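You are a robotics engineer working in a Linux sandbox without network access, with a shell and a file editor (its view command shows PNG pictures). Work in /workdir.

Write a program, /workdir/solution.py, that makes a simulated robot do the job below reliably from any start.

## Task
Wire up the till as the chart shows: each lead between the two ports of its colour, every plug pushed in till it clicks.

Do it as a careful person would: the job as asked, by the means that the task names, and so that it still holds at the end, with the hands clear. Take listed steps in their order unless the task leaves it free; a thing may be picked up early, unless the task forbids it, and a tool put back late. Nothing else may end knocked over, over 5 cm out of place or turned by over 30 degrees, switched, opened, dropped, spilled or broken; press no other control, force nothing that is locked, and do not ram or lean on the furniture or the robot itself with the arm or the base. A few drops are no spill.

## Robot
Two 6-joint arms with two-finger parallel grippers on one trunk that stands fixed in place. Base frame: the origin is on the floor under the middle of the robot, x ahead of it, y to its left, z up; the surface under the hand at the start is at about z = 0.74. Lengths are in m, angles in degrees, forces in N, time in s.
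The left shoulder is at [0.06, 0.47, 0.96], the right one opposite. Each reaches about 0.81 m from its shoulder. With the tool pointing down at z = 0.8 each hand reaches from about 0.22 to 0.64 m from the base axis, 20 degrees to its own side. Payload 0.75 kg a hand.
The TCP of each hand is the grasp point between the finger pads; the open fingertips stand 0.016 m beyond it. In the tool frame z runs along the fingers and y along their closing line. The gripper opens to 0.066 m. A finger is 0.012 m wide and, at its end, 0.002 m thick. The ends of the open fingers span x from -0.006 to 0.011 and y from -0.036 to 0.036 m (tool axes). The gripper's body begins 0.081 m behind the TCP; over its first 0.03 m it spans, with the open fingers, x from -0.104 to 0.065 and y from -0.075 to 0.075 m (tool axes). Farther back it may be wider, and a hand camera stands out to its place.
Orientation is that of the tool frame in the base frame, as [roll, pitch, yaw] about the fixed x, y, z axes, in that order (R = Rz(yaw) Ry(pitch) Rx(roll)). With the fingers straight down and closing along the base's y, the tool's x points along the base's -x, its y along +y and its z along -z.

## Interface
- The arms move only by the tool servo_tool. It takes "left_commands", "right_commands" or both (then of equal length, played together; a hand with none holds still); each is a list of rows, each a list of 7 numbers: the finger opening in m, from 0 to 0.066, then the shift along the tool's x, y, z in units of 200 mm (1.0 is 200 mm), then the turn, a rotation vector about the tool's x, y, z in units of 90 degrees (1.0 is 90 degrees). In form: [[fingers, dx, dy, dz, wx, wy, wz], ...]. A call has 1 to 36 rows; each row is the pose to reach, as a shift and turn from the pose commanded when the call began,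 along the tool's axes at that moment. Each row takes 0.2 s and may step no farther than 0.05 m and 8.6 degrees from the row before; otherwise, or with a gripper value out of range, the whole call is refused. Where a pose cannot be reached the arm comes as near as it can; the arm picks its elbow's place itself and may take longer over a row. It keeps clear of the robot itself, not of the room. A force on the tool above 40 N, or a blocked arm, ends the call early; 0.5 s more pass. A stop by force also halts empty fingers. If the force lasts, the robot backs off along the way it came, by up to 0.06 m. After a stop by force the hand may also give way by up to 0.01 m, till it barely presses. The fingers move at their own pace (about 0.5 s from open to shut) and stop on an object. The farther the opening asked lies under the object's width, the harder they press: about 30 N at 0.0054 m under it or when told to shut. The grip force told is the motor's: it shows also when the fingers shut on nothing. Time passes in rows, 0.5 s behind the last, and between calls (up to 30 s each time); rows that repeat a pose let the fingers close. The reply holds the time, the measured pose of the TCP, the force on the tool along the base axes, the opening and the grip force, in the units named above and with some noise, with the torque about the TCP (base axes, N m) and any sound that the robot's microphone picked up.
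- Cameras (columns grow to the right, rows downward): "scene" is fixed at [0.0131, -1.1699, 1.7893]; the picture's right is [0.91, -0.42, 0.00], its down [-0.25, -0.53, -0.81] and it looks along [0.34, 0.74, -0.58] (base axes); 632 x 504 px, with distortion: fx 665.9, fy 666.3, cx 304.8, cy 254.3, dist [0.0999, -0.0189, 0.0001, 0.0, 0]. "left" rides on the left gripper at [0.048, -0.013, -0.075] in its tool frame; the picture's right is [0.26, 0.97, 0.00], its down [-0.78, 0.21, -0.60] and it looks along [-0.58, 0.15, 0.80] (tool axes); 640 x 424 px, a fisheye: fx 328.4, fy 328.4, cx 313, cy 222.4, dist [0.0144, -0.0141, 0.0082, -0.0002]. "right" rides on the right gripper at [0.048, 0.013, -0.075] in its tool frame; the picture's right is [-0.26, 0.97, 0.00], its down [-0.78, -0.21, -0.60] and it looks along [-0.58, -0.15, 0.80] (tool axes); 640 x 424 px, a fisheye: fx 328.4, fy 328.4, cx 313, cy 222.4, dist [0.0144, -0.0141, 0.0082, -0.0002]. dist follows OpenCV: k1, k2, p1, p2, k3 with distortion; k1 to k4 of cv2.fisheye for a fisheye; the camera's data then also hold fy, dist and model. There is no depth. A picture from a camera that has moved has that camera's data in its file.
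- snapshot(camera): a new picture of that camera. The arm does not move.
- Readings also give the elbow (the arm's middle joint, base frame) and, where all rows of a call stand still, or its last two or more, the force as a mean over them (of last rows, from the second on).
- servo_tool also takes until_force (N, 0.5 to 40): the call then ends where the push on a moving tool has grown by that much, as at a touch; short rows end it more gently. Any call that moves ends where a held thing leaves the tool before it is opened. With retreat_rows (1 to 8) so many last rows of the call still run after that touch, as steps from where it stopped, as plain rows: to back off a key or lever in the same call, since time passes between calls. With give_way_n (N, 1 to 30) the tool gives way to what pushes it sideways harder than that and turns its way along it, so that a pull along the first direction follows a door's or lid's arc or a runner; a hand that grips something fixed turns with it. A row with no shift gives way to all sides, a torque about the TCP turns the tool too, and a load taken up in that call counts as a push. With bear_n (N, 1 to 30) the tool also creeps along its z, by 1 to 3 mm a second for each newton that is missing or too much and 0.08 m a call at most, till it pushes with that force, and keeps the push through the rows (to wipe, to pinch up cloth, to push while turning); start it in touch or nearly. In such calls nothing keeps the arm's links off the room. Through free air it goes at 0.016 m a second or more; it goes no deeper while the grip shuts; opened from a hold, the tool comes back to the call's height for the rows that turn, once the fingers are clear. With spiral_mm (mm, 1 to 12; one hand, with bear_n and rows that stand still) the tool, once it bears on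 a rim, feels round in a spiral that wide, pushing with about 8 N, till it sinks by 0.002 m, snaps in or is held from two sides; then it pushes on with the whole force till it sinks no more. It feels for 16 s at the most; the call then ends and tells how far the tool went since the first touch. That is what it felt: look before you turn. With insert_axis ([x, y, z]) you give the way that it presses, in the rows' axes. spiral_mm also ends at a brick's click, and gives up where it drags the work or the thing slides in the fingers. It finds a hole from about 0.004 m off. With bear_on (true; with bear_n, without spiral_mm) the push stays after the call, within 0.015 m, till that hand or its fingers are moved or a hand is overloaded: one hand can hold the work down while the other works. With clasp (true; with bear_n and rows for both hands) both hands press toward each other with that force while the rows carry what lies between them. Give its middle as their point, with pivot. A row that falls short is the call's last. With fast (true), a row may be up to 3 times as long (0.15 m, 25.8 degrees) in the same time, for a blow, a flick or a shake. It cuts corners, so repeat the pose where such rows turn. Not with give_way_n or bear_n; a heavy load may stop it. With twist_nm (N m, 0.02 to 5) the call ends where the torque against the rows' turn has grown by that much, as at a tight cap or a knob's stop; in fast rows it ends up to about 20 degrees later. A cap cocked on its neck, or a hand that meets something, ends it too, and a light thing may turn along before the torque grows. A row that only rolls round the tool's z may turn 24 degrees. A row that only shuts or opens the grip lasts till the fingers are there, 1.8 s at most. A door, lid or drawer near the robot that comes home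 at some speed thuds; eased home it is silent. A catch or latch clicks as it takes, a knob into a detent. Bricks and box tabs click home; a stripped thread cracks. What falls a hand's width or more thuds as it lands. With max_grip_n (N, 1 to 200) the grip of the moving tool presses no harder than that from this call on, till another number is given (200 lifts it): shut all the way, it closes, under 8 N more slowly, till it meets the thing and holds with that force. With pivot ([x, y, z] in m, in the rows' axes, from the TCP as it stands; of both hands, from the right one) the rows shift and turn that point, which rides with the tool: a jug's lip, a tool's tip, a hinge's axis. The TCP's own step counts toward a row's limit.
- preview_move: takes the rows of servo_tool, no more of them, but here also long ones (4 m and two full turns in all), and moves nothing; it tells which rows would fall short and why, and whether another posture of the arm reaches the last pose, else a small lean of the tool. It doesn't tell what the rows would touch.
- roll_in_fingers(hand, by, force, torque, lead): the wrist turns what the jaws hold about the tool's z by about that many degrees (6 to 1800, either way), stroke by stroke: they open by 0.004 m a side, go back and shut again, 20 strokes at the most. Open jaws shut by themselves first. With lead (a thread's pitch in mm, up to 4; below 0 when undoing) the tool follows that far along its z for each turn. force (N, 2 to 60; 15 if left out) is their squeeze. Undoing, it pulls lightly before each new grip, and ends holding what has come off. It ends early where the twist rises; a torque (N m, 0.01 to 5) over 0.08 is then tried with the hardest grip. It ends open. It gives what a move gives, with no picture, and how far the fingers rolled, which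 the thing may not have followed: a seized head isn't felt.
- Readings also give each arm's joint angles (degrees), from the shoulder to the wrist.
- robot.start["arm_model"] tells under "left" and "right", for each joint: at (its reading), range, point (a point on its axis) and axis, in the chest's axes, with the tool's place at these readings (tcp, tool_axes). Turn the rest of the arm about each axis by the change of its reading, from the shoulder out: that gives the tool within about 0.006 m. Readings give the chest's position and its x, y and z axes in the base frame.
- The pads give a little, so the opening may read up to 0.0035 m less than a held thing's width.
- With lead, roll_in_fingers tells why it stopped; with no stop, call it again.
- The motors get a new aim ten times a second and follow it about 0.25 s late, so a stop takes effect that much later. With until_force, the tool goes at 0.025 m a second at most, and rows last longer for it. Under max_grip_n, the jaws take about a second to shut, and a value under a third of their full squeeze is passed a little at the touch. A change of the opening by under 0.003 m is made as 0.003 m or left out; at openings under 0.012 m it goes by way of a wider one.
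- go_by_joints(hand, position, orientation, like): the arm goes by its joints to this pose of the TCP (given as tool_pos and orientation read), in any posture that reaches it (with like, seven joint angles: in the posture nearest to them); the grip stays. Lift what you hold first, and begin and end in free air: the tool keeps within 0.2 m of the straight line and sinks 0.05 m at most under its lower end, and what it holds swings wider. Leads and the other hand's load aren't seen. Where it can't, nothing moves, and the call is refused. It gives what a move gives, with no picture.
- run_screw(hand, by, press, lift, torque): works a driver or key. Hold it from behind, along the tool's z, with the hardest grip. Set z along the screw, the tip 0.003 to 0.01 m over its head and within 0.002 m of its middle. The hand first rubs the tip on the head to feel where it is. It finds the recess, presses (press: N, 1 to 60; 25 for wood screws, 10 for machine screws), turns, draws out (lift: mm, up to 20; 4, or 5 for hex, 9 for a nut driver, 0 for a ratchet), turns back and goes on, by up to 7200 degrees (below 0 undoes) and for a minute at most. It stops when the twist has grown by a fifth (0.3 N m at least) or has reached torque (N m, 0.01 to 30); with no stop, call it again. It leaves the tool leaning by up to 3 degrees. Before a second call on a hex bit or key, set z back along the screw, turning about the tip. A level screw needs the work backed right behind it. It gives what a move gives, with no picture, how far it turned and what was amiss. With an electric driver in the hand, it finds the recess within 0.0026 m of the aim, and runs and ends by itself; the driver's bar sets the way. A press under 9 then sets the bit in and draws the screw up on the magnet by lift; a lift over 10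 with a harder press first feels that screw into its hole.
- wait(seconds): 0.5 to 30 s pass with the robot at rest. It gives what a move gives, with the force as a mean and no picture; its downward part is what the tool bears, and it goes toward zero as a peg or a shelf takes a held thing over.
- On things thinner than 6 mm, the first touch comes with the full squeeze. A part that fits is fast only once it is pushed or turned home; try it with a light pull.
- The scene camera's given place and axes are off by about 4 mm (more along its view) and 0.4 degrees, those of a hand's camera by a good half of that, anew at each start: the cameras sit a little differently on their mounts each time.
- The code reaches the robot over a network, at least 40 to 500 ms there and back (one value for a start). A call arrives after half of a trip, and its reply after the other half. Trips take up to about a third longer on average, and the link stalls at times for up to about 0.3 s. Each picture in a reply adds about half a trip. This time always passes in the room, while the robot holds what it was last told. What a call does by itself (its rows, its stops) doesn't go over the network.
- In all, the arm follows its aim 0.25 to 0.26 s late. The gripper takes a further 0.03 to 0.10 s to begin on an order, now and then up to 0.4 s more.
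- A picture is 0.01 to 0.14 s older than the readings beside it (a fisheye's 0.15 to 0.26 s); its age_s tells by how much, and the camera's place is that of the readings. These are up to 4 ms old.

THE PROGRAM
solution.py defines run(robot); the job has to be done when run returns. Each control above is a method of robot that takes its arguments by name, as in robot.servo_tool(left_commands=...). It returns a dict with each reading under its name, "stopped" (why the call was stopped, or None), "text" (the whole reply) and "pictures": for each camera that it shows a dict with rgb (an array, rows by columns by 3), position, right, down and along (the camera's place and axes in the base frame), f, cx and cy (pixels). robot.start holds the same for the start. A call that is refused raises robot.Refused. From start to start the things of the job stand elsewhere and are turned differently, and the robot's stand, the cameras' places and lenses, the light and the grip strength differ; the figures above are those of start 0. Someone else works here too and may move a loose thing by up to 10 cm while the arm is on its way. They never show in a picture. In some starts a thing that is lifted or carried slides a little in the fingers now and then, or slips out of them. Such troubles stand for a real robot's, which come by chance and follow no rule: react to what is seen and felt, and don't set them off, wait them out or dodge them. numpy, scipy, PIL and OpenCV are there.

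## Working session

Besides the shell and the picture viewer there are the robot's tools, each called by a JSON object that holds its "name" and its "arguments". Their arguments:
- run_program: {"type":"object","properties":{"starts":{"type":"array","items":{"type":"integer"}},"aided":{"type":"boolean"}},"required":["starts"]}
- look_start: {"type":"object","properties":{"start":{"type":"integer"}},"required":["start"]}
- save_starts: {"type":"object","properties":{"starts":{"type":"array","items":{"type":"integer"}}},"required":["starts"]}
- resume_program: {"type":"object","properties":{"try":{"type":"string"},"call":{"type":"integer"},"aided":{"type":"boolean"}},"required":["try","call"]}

Start 0 reads:
time_s: 0.0
left_tool_pos: [0.3084, 0.175, 1.0921]
left_orientation: [179.5, -0.4, 180.0]
left_ft_force: [-0.6, 0.0, -0.4]
left_ft_torque: [0.01, 0.03, -0.03]
left_gripper_width: 0.0661
left_gripper_force: 0.0
left_joint angles: [49.9, 6.1, 0.0, 76.3, 0.0, 98.3, 49.9]
left_elbow: [0.118, 0.401, 1.2518]
right_tool_pos: [0.2864, -0.0416, 1.0335]
right_orientation: [-179.5, -0.2, -179.9]
right_ft_force: [0.0, 0.3, 0.2]
right_ft_torque: [-0.03, 0.02, 0.02]
right_gripper_width: 0.0661
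right_gripper_force: 0.1
right_joint angles: [62.1, 26.8, 0.0, 57.0, 0.0, 96.8, 62.0]
right_elbow: [0.148, -0.303, 1.201]
chest position: [0.0, 0.0001, 0.96]
chest axes: [[1.0, 0.0004, 0.0], [-0.0004, 1.0, 0.0], [0.0, 0.0, 1.0]]
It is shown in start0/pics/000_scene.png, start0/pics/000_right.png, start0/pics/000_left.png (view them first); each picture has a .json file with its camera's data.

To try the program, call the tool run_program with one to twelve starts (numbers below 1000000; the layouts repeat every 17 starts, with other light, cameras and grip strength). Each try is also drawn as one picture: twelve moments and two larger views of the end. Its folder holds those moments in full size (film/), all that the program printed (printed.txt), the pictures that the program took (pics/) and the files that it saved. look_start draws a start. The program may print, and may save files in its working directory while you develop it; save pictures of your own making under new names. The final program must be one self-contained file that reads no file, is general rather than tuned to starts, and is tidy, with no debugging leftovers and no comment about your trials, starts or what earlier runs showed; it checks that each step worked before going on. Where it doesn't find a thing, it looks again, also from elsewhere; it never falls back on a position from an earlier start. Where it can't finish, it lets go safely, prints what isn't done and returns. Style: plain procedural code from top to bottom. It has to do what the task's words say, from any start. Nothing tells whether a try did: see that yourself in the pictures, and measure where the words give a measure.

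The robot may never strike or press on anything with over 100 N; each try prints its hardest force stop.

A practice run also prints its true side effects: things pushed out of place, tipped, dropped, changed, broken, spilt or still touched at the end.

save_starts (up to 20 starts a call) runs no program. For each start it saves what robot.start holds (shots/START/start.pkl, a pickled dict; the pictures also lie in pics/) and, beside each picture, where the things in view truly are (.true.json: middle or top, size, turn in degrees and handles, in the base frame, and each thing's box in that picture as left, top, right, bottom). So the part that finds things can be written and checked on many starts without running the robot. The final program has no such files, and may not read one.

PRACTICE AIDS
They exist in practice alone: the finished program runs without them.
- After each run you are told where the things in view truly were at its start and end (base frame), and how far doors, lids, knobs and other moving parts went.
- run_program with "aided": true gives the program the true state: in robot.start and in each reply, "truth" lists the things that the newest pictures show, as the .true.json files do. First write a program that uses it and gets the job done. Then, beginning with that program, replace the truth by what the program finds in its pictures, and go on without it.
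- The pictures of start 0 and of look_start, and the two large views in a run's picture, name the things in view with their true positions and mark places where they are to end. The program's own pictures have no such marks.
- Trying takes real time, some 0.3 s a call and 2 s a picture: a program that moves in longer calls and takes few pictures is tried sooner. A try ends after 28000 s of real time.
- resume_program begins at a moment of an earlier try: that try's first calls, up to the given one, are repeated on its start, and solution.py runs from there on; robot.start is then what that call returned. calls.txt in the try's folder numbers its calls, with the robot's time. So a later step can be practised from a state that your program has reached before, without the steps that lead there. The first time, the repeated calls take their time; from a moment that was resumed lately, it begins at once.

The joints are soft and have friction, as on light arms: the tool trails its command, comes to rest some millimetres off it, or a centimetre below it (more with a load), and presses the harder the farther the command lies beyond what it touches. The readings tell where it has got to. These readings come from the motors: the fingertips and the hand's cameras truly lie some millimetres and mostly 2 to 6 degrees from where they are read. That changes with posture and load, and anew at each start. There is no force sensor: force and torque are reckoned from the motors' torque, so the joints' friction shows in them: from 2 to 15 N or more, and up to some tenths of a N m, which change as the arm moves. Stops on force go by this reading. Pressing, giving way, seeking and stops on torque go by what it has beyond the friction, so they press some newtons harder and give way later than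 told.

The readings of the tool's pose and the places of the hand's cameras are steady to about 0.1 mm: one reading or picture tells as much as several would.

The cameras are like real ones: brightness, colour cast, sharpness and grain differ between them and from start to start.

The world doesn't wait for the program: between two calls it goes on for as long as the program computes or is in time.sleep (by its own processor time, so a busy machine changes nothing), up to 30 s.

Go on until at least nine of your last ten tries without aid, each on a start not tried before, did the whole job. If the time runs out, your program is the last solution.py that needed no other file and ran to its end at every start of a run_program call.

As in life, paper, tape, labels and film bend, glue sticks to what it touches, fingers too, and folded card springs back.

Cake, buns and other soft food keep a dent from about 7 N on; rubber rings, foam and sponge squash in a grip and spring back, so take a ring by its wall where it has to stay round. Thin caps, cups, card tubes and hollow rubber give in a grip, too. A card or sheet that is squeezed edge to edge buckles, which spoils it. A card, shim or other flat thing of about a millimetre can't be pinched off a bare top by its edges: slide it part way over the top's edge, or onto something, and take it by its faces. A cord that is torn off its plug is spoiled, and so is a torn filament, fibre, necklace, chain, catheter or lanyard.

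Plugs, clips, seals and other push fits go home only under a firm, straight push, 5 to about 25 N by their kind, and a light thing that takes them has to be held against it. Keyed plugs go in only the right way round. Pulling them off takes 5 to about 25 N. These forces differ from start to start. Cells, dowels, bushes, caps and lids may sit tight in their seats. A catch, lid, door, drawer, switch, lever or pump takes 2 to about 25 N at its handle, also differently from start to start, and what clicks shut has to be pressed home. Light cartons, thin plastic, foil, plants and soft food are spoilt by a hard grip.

```bash
cd /workdir; ls -laR . | head -50; cat start0/pics/*.json; nproc; free -g; python3 -c "import cv2, numpy, scipy; print(cv2.__version__, numpy.__version__, scipy.__version__)"; python3 --version
```

```text
.:
total 16
drwxr-xr-x  4 agent agent 4096 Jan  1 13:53 .
drwxr-xr-x 22 root  root  4096 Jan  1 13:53 ..
drwxr-xr-x  2 agent agent 4096 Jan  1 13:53 pics
drwxr-xr-x  3 agent agent 4096 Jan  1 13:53 start0

./pics:
total 8
drwxr-xr-x 2 agent agent 4096 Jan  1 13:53 .
drwxr-xr-x 4 agent agent 4096 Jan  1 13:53 ..

./start0:
total 12
drwxr-xr-x 3 agent agent 4096 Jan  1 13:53 .
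drwxr-xr-x 4 agent agent 4096 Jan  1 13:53 ..
drwxr-xr-x 2 agent agent 4096 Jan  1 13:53 pics

./start0/pics:
total 1176
drwxr-xr-x 2 agent agent   4096 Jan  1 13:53 .
drwxr-xr-x 3 agent agent   4096 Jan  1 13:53 ..
-rw-r--r-- 1 agent agent    272 Jan  1  1970 000_left.json
-rw-r--r-- 1 agent agent 356058 Jan  1  1970 000_left.png
-rw-r--r-- 1 agent agent    272 Jan  1  1970 000_right.json
-rw-r--r-- 1 agent agent 364129 Jan  1  1970 000_right.png
-rw-r--r-- 1 agent agent    273 Jan  1  1970 000_scene.json
-rw-r--r-- 1 agent agent 459588 Jan  1  1970 000_scene.png
{"position": [0.2612, 0.1612, 1.167], "right": [-0.2572, 0.9663, 0.0112], "down": [0.781, 0.201, 0.5913], "along": [0.5691, 0.1608, -0.8064], "f": 328.4, "cx": 313.0, "cy": 222.4, "fy": 328.4, "dist": [0.0144, -0.0141, 0.0082, -0.0002], "model": "fisheye", "age_s": 0.185}{"position": [0.239, -0.0277, 1.11], "right": [0.2544, 0.967, -0.0103], "down": [0.779, -0.1986, 0.5948], "along": [0.5731, -0.1593, -0.8038], "f": 328.4, "cx": 313.0, "cy": 222.4, "fy": 328.4, "dist": [0.0144, -0.0141, 0.0082, -0.0002], "model": "fisheye", "age_s": 0.23}{"position": [0.0131, -1.1699, 1.7893], "right": [0.9067, -0.4218, 0.0], "down": [-0.2451, -0.527, -0.8138], "along": [0.3432, 0.7379, -0.5812], "f": 665.9, "cx": 304.8, "cy": 254.3, "fy": 666.3, "dist": [0.0999, -0.0189, 0.0001, 0.0, 0], "model": "radial", "age_s": 0.057}2
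               total        used        free      shared  buff/cache   available
Mem:               3           0           3           0           0           3
Swap:              0           0           0
4.12.0 2.3.5 1.16.1
Python 3.13.15
```

View /workdir/start0/pics/000_scene.png

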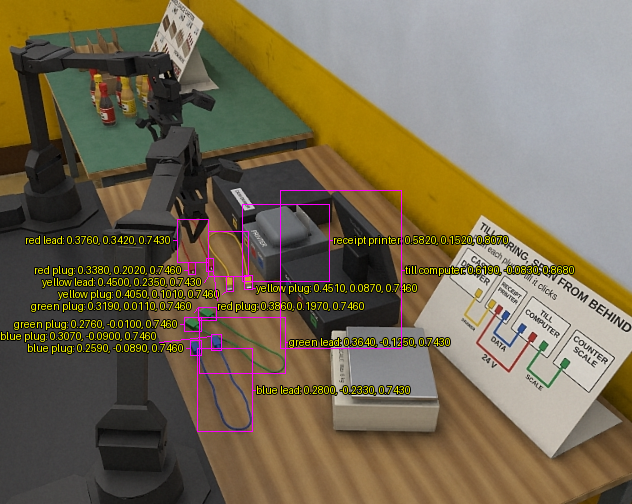

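View /workdir/start0/pics/000_right.png

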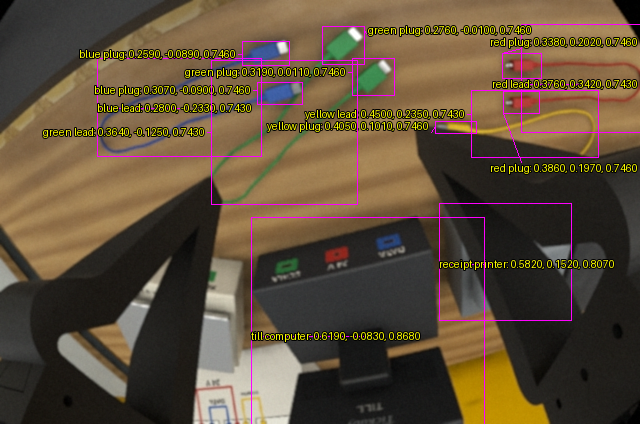

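View /workdir/start0/pics/000_left.png

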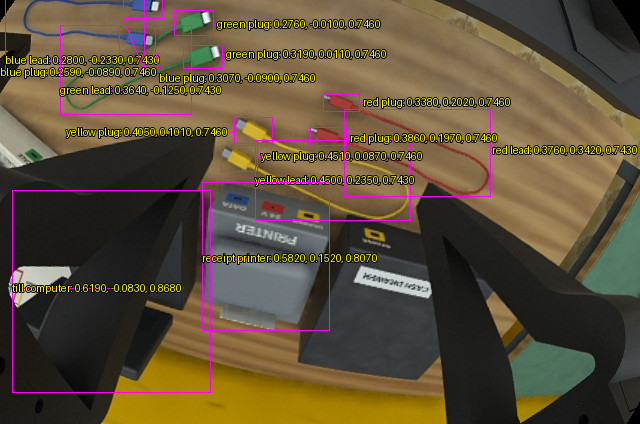

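{"name": "save_starts", "arguments": {"starts": [0,1,2,3,4,5,6,7,8,9,10,11,12,13,14,15,16]}}

```text
shots/0: start.pkl, pics/000_scene.true.json, pics/000_right.true.json, pics/000_left.true.json
shots/1: start.pkl, pics/000_scene.true.json, pics/000_right.true.json, pics/000_left.true.json
shots/2: start.pkl, pics/000_scene.true.json, pics/000_right.true.json, pics/000_left.true.json
shots/3: start.pkl, pics/000_scene.true.json, pics/000_right.true.json, pics/000_left.true.json
shots/4: start.pkl, pics/000_scene.true.json, pics/000_right.true.json, pics/000_left.true.json
shots/5: start.pkl, pics/000_scene.true.json, pics/000_right.true.json, pics/000_left.true.json
shots/6: start.pkl, pics/000_scene.true.json, pics/000_right.true.json, pics/000_left.true.json
shots/7: start.pkl, pics/000_scene.true.json, pics/000_right.true.json, pics/000_left.true.json
shots/8: start.pkl, pics/000_scene.true.json, pics/000_right.true.json, pics/000_left.true.json
shots/9: start.pkl, pics/000_scene.true.json, pics/000_right.true.json, pics/000_left.true.json
shots/10: start.pkl, pics/000_scene.true.json, pics/000_right.true.json, pics/000_left.true.json
shots/11: start.pkl, pics/000_scene.true.json, pics/000_right.true.json, pics/000_left.true.json
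shots/12: start.pkl, pics/000_scene.true.json, pics/000_right.true.json, pics/000_left.true.json
shots/13: start.pkl, pics/000_scene.true.json, pics/000_right.true.json, pics/000_left.true.json
shots/14: start.pkl, pics/000_scene.true.json, pics/000_right.true.json, pics/000_left.true.json
shots/15: start.pkl, pics/000_scene.true.json, pics/000_right.true.json, pics/000_left.true.json
shots/16: start.pkl, pics/000_scene.true.json, pics/000_right.true.json, pics/000_left.true.json
```

```bash
cd /workdir; ls shots/0 shots/0/pics; cat shots/0/pics/000_scene.true.json; echo; cat shots/0/pics/000_left.true.json; python3 -c "
import pickle
d=pickle.load(open('shots/0/start.pkl','rb'))
for k,v in d.items():
    if k=='pictures':
        for c,p in v.items():
            print(c,{a:(b if a!='rgb' else b.shape) for a,b in p.items()})
    else: print(k,':',v)
"
```

```text
shots/0:
pics
start.pkl

shots/0/pics:
000_left.json
000_left.png
000_left.true.json
000_right.json
000_right.png
000_right.true.json
000_scene.json
000_scene.png
000_scene.true.json
{"time_s": 0.0, "things": [{"name": "yellow lead", "centre": [0.45, 0.235, 0.743], "corners": [[0.412, 0.124, 0.746], [0.458, 0.111, 0.746], [0.481, 0.324, 0.742], [0.43, 0.33, 0.742]], "top_z": 0.747, "box": [208, 231, 248, 276]}, {"name": "yellow plug", "centre": [0.405, 0.101, 0.746], "size": [0.017, 0.013, 0.053], "yaw": 164.0, "tilt": 90, "foot_top_z": [0.74, 0.753], "box": [226, 276, 233, 291]}, {"name": "yellow plug", "centre": [0.451, 0.087, 0.746], "size": [0.017, 0.013, 0.053], "yaw": 164.0, "tilt": 90, "foot_top_z": [0.74, 0.753], "box": [244, 275, 252, 289]}, {"name": "red lead", "centre": [0.376, 0.342, 0.743], "corners": [[0.341, 0.224, 0.746], [0.388, 0.22, 0.746], [0.401, 0.441, 0.742], [0.369, 0.446, 0.742]], "top_z":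 0.747, "box": [177, 219, 208, 262]}, {"name": "red plug", "centre": [0.338, 0.202, 0.746], "size": [0.013, 0.013, 0.05], "yaw": 174.0, "tilt": 90, "foot_top_z": [0.74, 0.753], "box": [188, 262, 195, 274]}, {"name": "red plug", "centre": [0.386, 0.197, 0.746], "size": [0.013, 0.013, 0.05], "yaw": 175.0, "tilt": 90, "foot_top_z": [0.74, 0.753], "box": [206, 258, 213, 271]}, {"name": "blue lead", "centre": [0.28, -0.233, 0.743], "corners": [[0.258, -0.331, 0.742], [0.294, -0.335, 0.742], [0.306, -0.113, 0.746], [0.258, -0.112, 0.746]], "top_z": 0.747, "box": [197, 348, 252, 431]}, {"name": "blue plug", "centre": [0.259, -0.089, 0.746], "size": [0.017, 0.013, 0.049], "yaw": -1.0, "tilt": 90, "foot_top_z": [0.74, 0.753], "box": [190, 340, 201, 355]}, {"name": "blue plug", "centre": [0.307, -0.09, 0.746], "size": [0.017, 0.013, 0.049], "yaw": -1.0, "tilt": 90, "foot_top_z": [0.74, 0.753], "box": [211, 334, 221, 350]}, {"name": "green lead", "centre": [0.364, -0.125, 0.743], "corners": [[0.286, -0.03, 0.746], [0.396, -0.227, 0.742], [0.424, -0.207, 0.742], [0.329, -0.009, 0.746]], "top_z": 0.747, "box": [199, 317, 285, 373]}, {"name": "green plug", "centre": [0.276, -0.01, 0.746], "size": [0.021, 0.013, 0.049], "yaw": 26.0, "tilt": 90, "foot_top_z": [0.74, 0.753], "box": [184, 317, 201, 331]}, {"name": "green plug", "centre": [0.319, 0.011, 0.746], "size": [0.021, 0.013, 0.049], "yaw": 26.0, "tilt": 90, "foot_top_z": [0.74, 0.753], "box": [198, 307, 216, 320]}, {"name": "receipt printer", "centre": [0.582, 0.152, 0.807], "size": [0.16, 0.18, 0.135], "yaw": -90.0, "tilt": 0, "foot_top_z": [0.74, 0.875], "box": [242, 204, 329, 281]}, {"name": "till computer", "centre": [0.619, -0.083, 0.868], "size": [0.24, 0.2, 0.256], "yaw": -90.0, "tilt": 0, "foot_top_z": [0.74, 0.996], "box":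 [280, 190, 401, 348]}]}
{"time_s": 0.0, "things": [{"name": "yellow lead", "centre": [0.45, 0.235, 0.743], "corners": [[0.412, 0.124, 0.746], [0.458, 0.111, 0.746], [0.481, 0.324, 0.742], [0.43, 0.33, 0.742]], "top_z": 0.747, "box": [255, 140, 410, 220]}, {"name": "yellow plug", "centre": [0.405, 0.101, 0.746], "size": [0.017, 0.013, 0.053], "yaw": 164.0, "tilt": 90, "foot_top_z": [0.74, 0.753], "box": [234, 117, 272, 143]}, {"name": "yellow plug", "centre": [0.451, 0.087, 0.746], "size": [0.017, 0.013, 0.053], "yaw": 164.0, "tilt": 90, "foot_top_z": [0.74, 0.753], "box": [221, 145, 257, 171]}, {"name": "red lead", "centre": [0.376, 0.342, 0.743], "corners": [[0.341, 0.224, 0.746], [0.388, 0.22, 0.746], [0.401, 0.441, 0.742], [0.369, 0.446, 0.742]], "top_z": 0.747, "box": [344, 109, 490, 196]}, {"name": "red plug", "centre": [0.338, 0.202, 0.746], "size": [0.013, 0.013, 0.05], "yaw": 174.0, "tilt": 90, "foot_top_z": [0.74, 0.753], "box": [323, 94, 359, 111]}, {"name": "red plug", "centre": [0.386, 0.197, 0.746], "size": [0.013, 0.013, 0.05], "yaw": 175.0, "tilt": 90, "foot_top_z": [0.74, 0.753], "box": [310, 127, 346, 145]}, {"name": "blue lead", "centre": [0.28, -0.233, 0.743], "corners": [[0.258, -0.331, 0.742], [0.294, -0.335, 0.742], [0.306, -0.113, 0.746], [0.258, -0.112, 0.746]], "top_z": 0.747, "box": [5, -39, 144, 75]}, {"name": "blue plug", "centre": [0.259, -0.089, 0.746], "size": [0.017, 0.013, 0.049], "yaw": -1.0, "tilt": 90, "foot_top_z": [0.74, 0.753], "box": [123, -8, 162, 18]}, {"name": "blue plug", "centre": [0.307, -0.09, 0.746], "size": [0.017, 0.013, 0.049], "yaw": -1.0, "tilt": 90, "foot_top_z": [0.74, 0.753], "box": [119, 27, 155, 51]}, {"name": "green lead", "centre": [0.364, -0.125, 0.743], "corners": [[0.286, -0.03, 0.746], [0.396, -0.227, 0.742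], [0.424, -0.207, 0.742], [0.329, -0.009, 0.746]], "top_z": 0.747, "box": [60, 25, 191, 114]}, {"name": "green plug", "centre": [0.276, -0.01, 0.746], "size": [0.021, 0.013, 0.049], "yaw": 26.0, "tilt": 90, "foot_top_z": [0.74, 0.753], "box": [174, 10, 213, 35]}, {"name": "green plug", "centre": [0.319, 0.011, 0.746], "size": [0.021, 0.013, 0.049], "yaw": 26.0, "tilt": 90, "foot_top_z": [0.74, 0.753], "box": [183, 45, 222, 68]}, {"name": "receipt printer", "centre": [0.582, 0.152, 0.807], "size": [0.16, 0.18, 0.135], "yaw": -90.0, "tilt": 0, "foot_top_z": [0.74, 0.875], "box": [202, 182, 329, 330]}, {"name": "till computer", "centre": [0.619, -0.083, 0.868], "size": [0.24, 0.2, 0.256], "yaw": -90.0, "tilt": 0, "foot_top_z": [0.74, 0.996], "box": [12, 190, 210, 392]}]}stopped : None
text : time_s: 0.0
left_tool_pos: [0.3084, 0.175, 1.0921]
left_orientation: [179.5, -0.4, 180.0]
left_ft_force: [-0.6, 0.0, -0.4]
left_ft_torque: [0.01, 0.03, -0.03]
left_gripper_width: 0.0661
left_gripper_force: 0.0
left_joint angles: [49.9, 6.1, 0.0, 76.3, 0.0, 98.3, 49.9]
left_elbow: [0.118, 0.401, 1.2518]
right_tool_pos: [0.2864, -0.0416, 1.0335]
right_orientation: [-179.5, -0.2, -179.9]
right_ft_force: [0.0, 0.3, 0.2]
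right_ft_torque: [-0.03, 0.02, 0.02]
right_gripper_width: 0.0661
right_gripper_force: 0.1
right_joint angles: [62.1, 26.8, 0.0, 57.0, 0.0, 96.8, 62.0]
right_elbow: [0.148, -0.303, 1.201]
chest position: [0.0, 0.0001, 0.96]
chest axes: [[1.0, 0.0004, 0.0], [-0.0004, 1.0, 0.0], [0.0, 0.0, 1.0]]
time_s : 0.0
left_tool_pos : [0.3084, 0.175, 1.0921]
left_orientation : [179.5, -0.4, 180.0]
left_ft_force : [-0.6, 0.0, -0.4]
left_ft_torque : [0.01, 0.03, -0.03]
left_gripper_width : 0.0661
left_gripper_force : 0.0
left_joint angles : [49.9, 6.1, 0.0, 76.3, 0.0, 98.3, 49.9]
left_elbow : [0.118, 0.401, 1.2518]
right_tool_pos : [0.2864, -0.0416, 1.0335]
right_orientation : [-179.5, -0.2, -179.9]
right_ft_force : [0.0, 0.3, 0.2]
right_ft_torque : [-0.03, 0.02, 0.02]
right_gripper_width : 0.0661
right_gripper_force : 0.1
right_joint angles : [62.1, 26.8, 0.0, 57.0, 0.0, 96.8, 62.0]
right_elbow : [0.148, -0.303, 1.201]
chest position : [0.0, 0.0001, 0.96]
chest axes : [[1.0, 0.0004, 0.0], [-0.0004, 1.0, 0.0], [0.0, 0.0, 1.0]]
scene {'position': array([ 0.0131, -1.1699,  1.7893]), 'right': array([ 0.9067, -0.4218,  0.    ]), 'down': array([-0.2451, -0.527 , -0.8138]), 'along': array([ 0.3432,  0.7379, -0.5812]), 'f': 665.9, 'cx': 304.8, 'cy': 254.3, 'fy': 666.3, 'dist': array([ 0.0999, -0.0189,  0.0001,  0.    ,  0.    ]), 'model': 'radial', 'age_s': 0.057, 'rgb': (504, 632, 3)}
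right {'position': array([ 0.239 , -0.0277,  1.11  ]), 'right': array([ 0.2544,  0.967 , -0.0103]), 'down': array([ 0.779 , -0.1986,  0.5948]), 'along': array([ 0.5731, -0.1593, -0.8038]), 'f': 328.4, 'cx': 313.0, 'cy': 222.4, 'fy': 328.4, 'dist': array([ 0.0144, -0.0141,  0.0082, -0.0002]), 'model': 'fisheye', 'age_s': 0.23, 'rgb': (424, 640, 3)}
left {'position': array([0.2612, 0.1612, 1.167 ]), 'right': array([-0.2572,  0.9663,  0.0112]), 'down': array([0.781 , 0.201 , 0.5913]), 'along': array([ 0.5691,  0.1608, -0.8064]), 'f': 328.4, 'cx': 313.0, 'cy': 222.4, 'fy': 328.4, 'dist': array([ 0.0144, -0.0141,  0.0082, -0.0002]), 'model': 'fisheye', 'age_s': 0.185, 'rgb': (424, 640, 3)}
arm_model : {'left': {'at': [49.91, 6.05, 0.0, 76.3, 0.04, 98.34, 49.88], 'range': [[-175.0, 175.0], [-104.0, 70.0], [0.0, 0.0], [2.0, 178.0], [-175.0, 175.0], [-105.0, 126.0], [-175.0, 175.0]], 'point': [[0.06, 0.47, -0.048], [0.06, 0.47, 0.0], [0.06, 0.47, 0.0], [0.1185, 0.4005, 0.2921], [0.2462, 0.2489, 0.3187], [0.31, 0.173, 0.332], [0.3091, 0.174, 0.2273]], 'axis': [[0.0, 0.0, -1.0], [0.765, 0.644, 0.0], [0.0, 0.0, 0.0], [0.765, 0.644, 0.0], [-0.6383, 0.7582, -0.1331], [0.7651, 0.6439, -0.0007], [0.0084, -0.0088, 0.9999]], 'slides': [False, False, False, False, False, False, False], 'tcp': [0.3084, 0.1748, 0.1323], 'tool_axes': [[-1.0, -0.0002, 0.0076], [-0.0001, 1.0, 0.0088], [-0.0076, 0.0088, -0.9999]]}, 'right': {'at': [62.15, 26.78, 0.0, 57.04, -0.04, 96.78, 62.05], 'range': [[-175.0, 175.0], [-104.0, 70.0], [0.0, 0.0], [2.0, 178.0], [-175.0, 175.0], [-105.0, 126.0], [-175.0, 175.0]], 'point': [[0.06, -0.47, -0.0481], [0.06, -0.47, 0.0], [0.06, -0.47, 0.0], [0.148, -0.3035, 0.241], [0.2409, -0.1277, 0.2625], [0.2873, -0.0398, 0.2733], [0.2869, -0.0408, 0.1686]], 'axis': [[0.0, 0.0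, 1.0], [-0.8842, 0.4672, 0.0], [0.0, 0.0, 0.0], [-0.8842, 0.4672, 0.0], [0.4645, 0.879, 0.1077], [-0.8841, 0.4673, -0.0007], [-0.0043, -0.0095, -0.9999]], 'slides': [False, False, False, False, False, False, False], 'tcp': [0.2865, -0.0417, 0.0736], 'tool_axes': [[-1.0, -0.0008, 0.0035], [-0.0009, 1.0, -0.0095], [-0.0035, -0.0095, -0.9999]]}}
```

```bash
cd /workdir; mkdir -p dev out; cat > dev/mont.py <<'E'
import pickle, numpy as np, cv2, sys
for cam in ['scene','left','right']:
  for part,rng in enumerate([range(0,9),range(9,17)]):
    ims=[]
    for s in rng:
        d=pickle.load(open(f'shots/{s}/start.pkl','rb'))
        im=d['pictures'][cam]['rgb'][:,:,::-1].copy()
        if cam=='scene': 
            print(s,im.shape,d['pictures'][cam]['position'],d['pictures'][cam]['f'],d['left_tool_pos'],d['right_tool_pos'],d['chest position'])
            im=cv2.resize(im,(632,504))
        im=cv2.resize(im,(640,im.shape[0] if cam=='scene' else 424))
        cv2.putText(im,str(s),(5,25),0,1,(0,0,255),2)
        ims.append(im)
    while len(ims)<9: ims.append(ims[0]*0)
    cv2.imwrite(f'out/m_{cam}{part}.png',np.vstack([np.hstack(ims[i*3:i*3+3]) for i in range(3)]))
E
python3 dev/mont.py
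```

```text
0 (504, 632, 3) [ 0.0131 -1.1699  1.7893] 665.9 [0.3084, 0.175, 1.0921] [0.2864, -0.0416, 1.0335] [0.0, 0.0001, 0.96]
1 (504, 632, 3) [ 0.1443 -1.0686  1.5641] 588.7 [0.346, 0.0716, 0.9904] [0.3846, -0.2698, 1.0481] [-0.0001, 0.0002, 0.9601]
2 (504, 632, 3) [-0.0187  0.3913  1.7797] 473.5 [0.3234, 0.1448, 1.0655] [0.344, -0.0839, 1.0202] [-0.0001, -0.0001, 0.9597]
3 (504, 632, 3) [-0.0226 -0.9598  1.4751] 457.5 [0.3299, 0.1292, 1.0516] [0.3385, -0.1033, 0.9908] [0.0001, 0.0, 0.9601]
4 (504, 632, 3) [ 0.017 -1.375  1.709] 671.8 [0.3423, 0.088, 0.9909] [0.3061, -0.1781, 1.109] [0.0001, 0.0001, 0.9599]
5 (504, 632, 3) [-0.0367 -0.9297  1.493 ] 464.9 [0.3197, 0.1529, 1.019] [0.3046, -0.1813, 1.0811] [0.0, 0.0001, 0.9599]
6 (504, 632, 3) [ 0.2435 -1.0251  1.4548] 487.5 [0.3674, 0.2001, 1.0431] [0.3366, -0.1088, 1.0136] [0.0002, -0.0001, 0.9601]
7 (504, 632, 3) [-0.0136 -1.2746  1.5986] 678.8 [0.3712, 0.1934, 1.028] [0.3817, -0.1703, 0.9913] [-0.0001, 0.0, 0.9602]
8 (504, 632, 3) [ 0.3274 -0.9813  1.6398] 476.3 [0.2667, 0.115, 1.0773] [0.3254, -0.1395, 0.9915] [0.0, -0.0001, 0.96]
9 (504, 632, 3) [ 0.1698 -0.8479  1.6857] 483.4 [0.3123, 0.1671, 1.0701] [0.2785, -0.081, 1.0586] [-0.0, 0.0002, 0.96]
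10 (504, 632, 3) [-0.2546  0.5118  1.2667] 671.9 [0.3498, 0.0551, 1.0131] [0.3747, -0.2591, 1.0434] [0.0, -0.0001, 0.96]
11 (504, 632, 3) [ 0.3883 -1.0182  1.4453] 501.9 [0.3519, 0.2266, 1.0665] [0.3431, -0.0868, 0.9906] [-0.0, -0.0001, 0.9599]
12 (504, 632, 3) [ 0.3371 -0.8579  1.7771] 475.8 [0.3321, 0.1228, 0.9914] [0.3042, -0.1809, 1.1046] [-0.0002, 0.0, 0.9598]
13 (504, 632, 3) [ 0.156  -1.0609  1.4421] 518.5 [0.2751, 0.0919, 1.0563] [0.316, -0.1599, 1.0698] [-0.0001, 0.0, 0.9602]
14 (504, 632, 3) [ 0.1123 -1.0985  1.9943] 644.5 [0.3282, 0.1325, 0.9912] [0.3385, -0.102, 0.9907] [-0.0002, 0.0001, 0.9599]
15 (504, 632, 3) [ 0.1244 -0.8783  1.662 ] 464.1 [0.2802, 0.0757, 1.0715] [0.3184, -0.1555, 1.03] [0.0002, -0.0, 0.9599]
16 (504, 632, 3) [ 0.1815 -0.8228  1.7089] 473.7 [0.3699, 0.2856, 1.0656] [0.3501, -0.055, 0.9898] [0.0, -0.0001, 0.9599]
```

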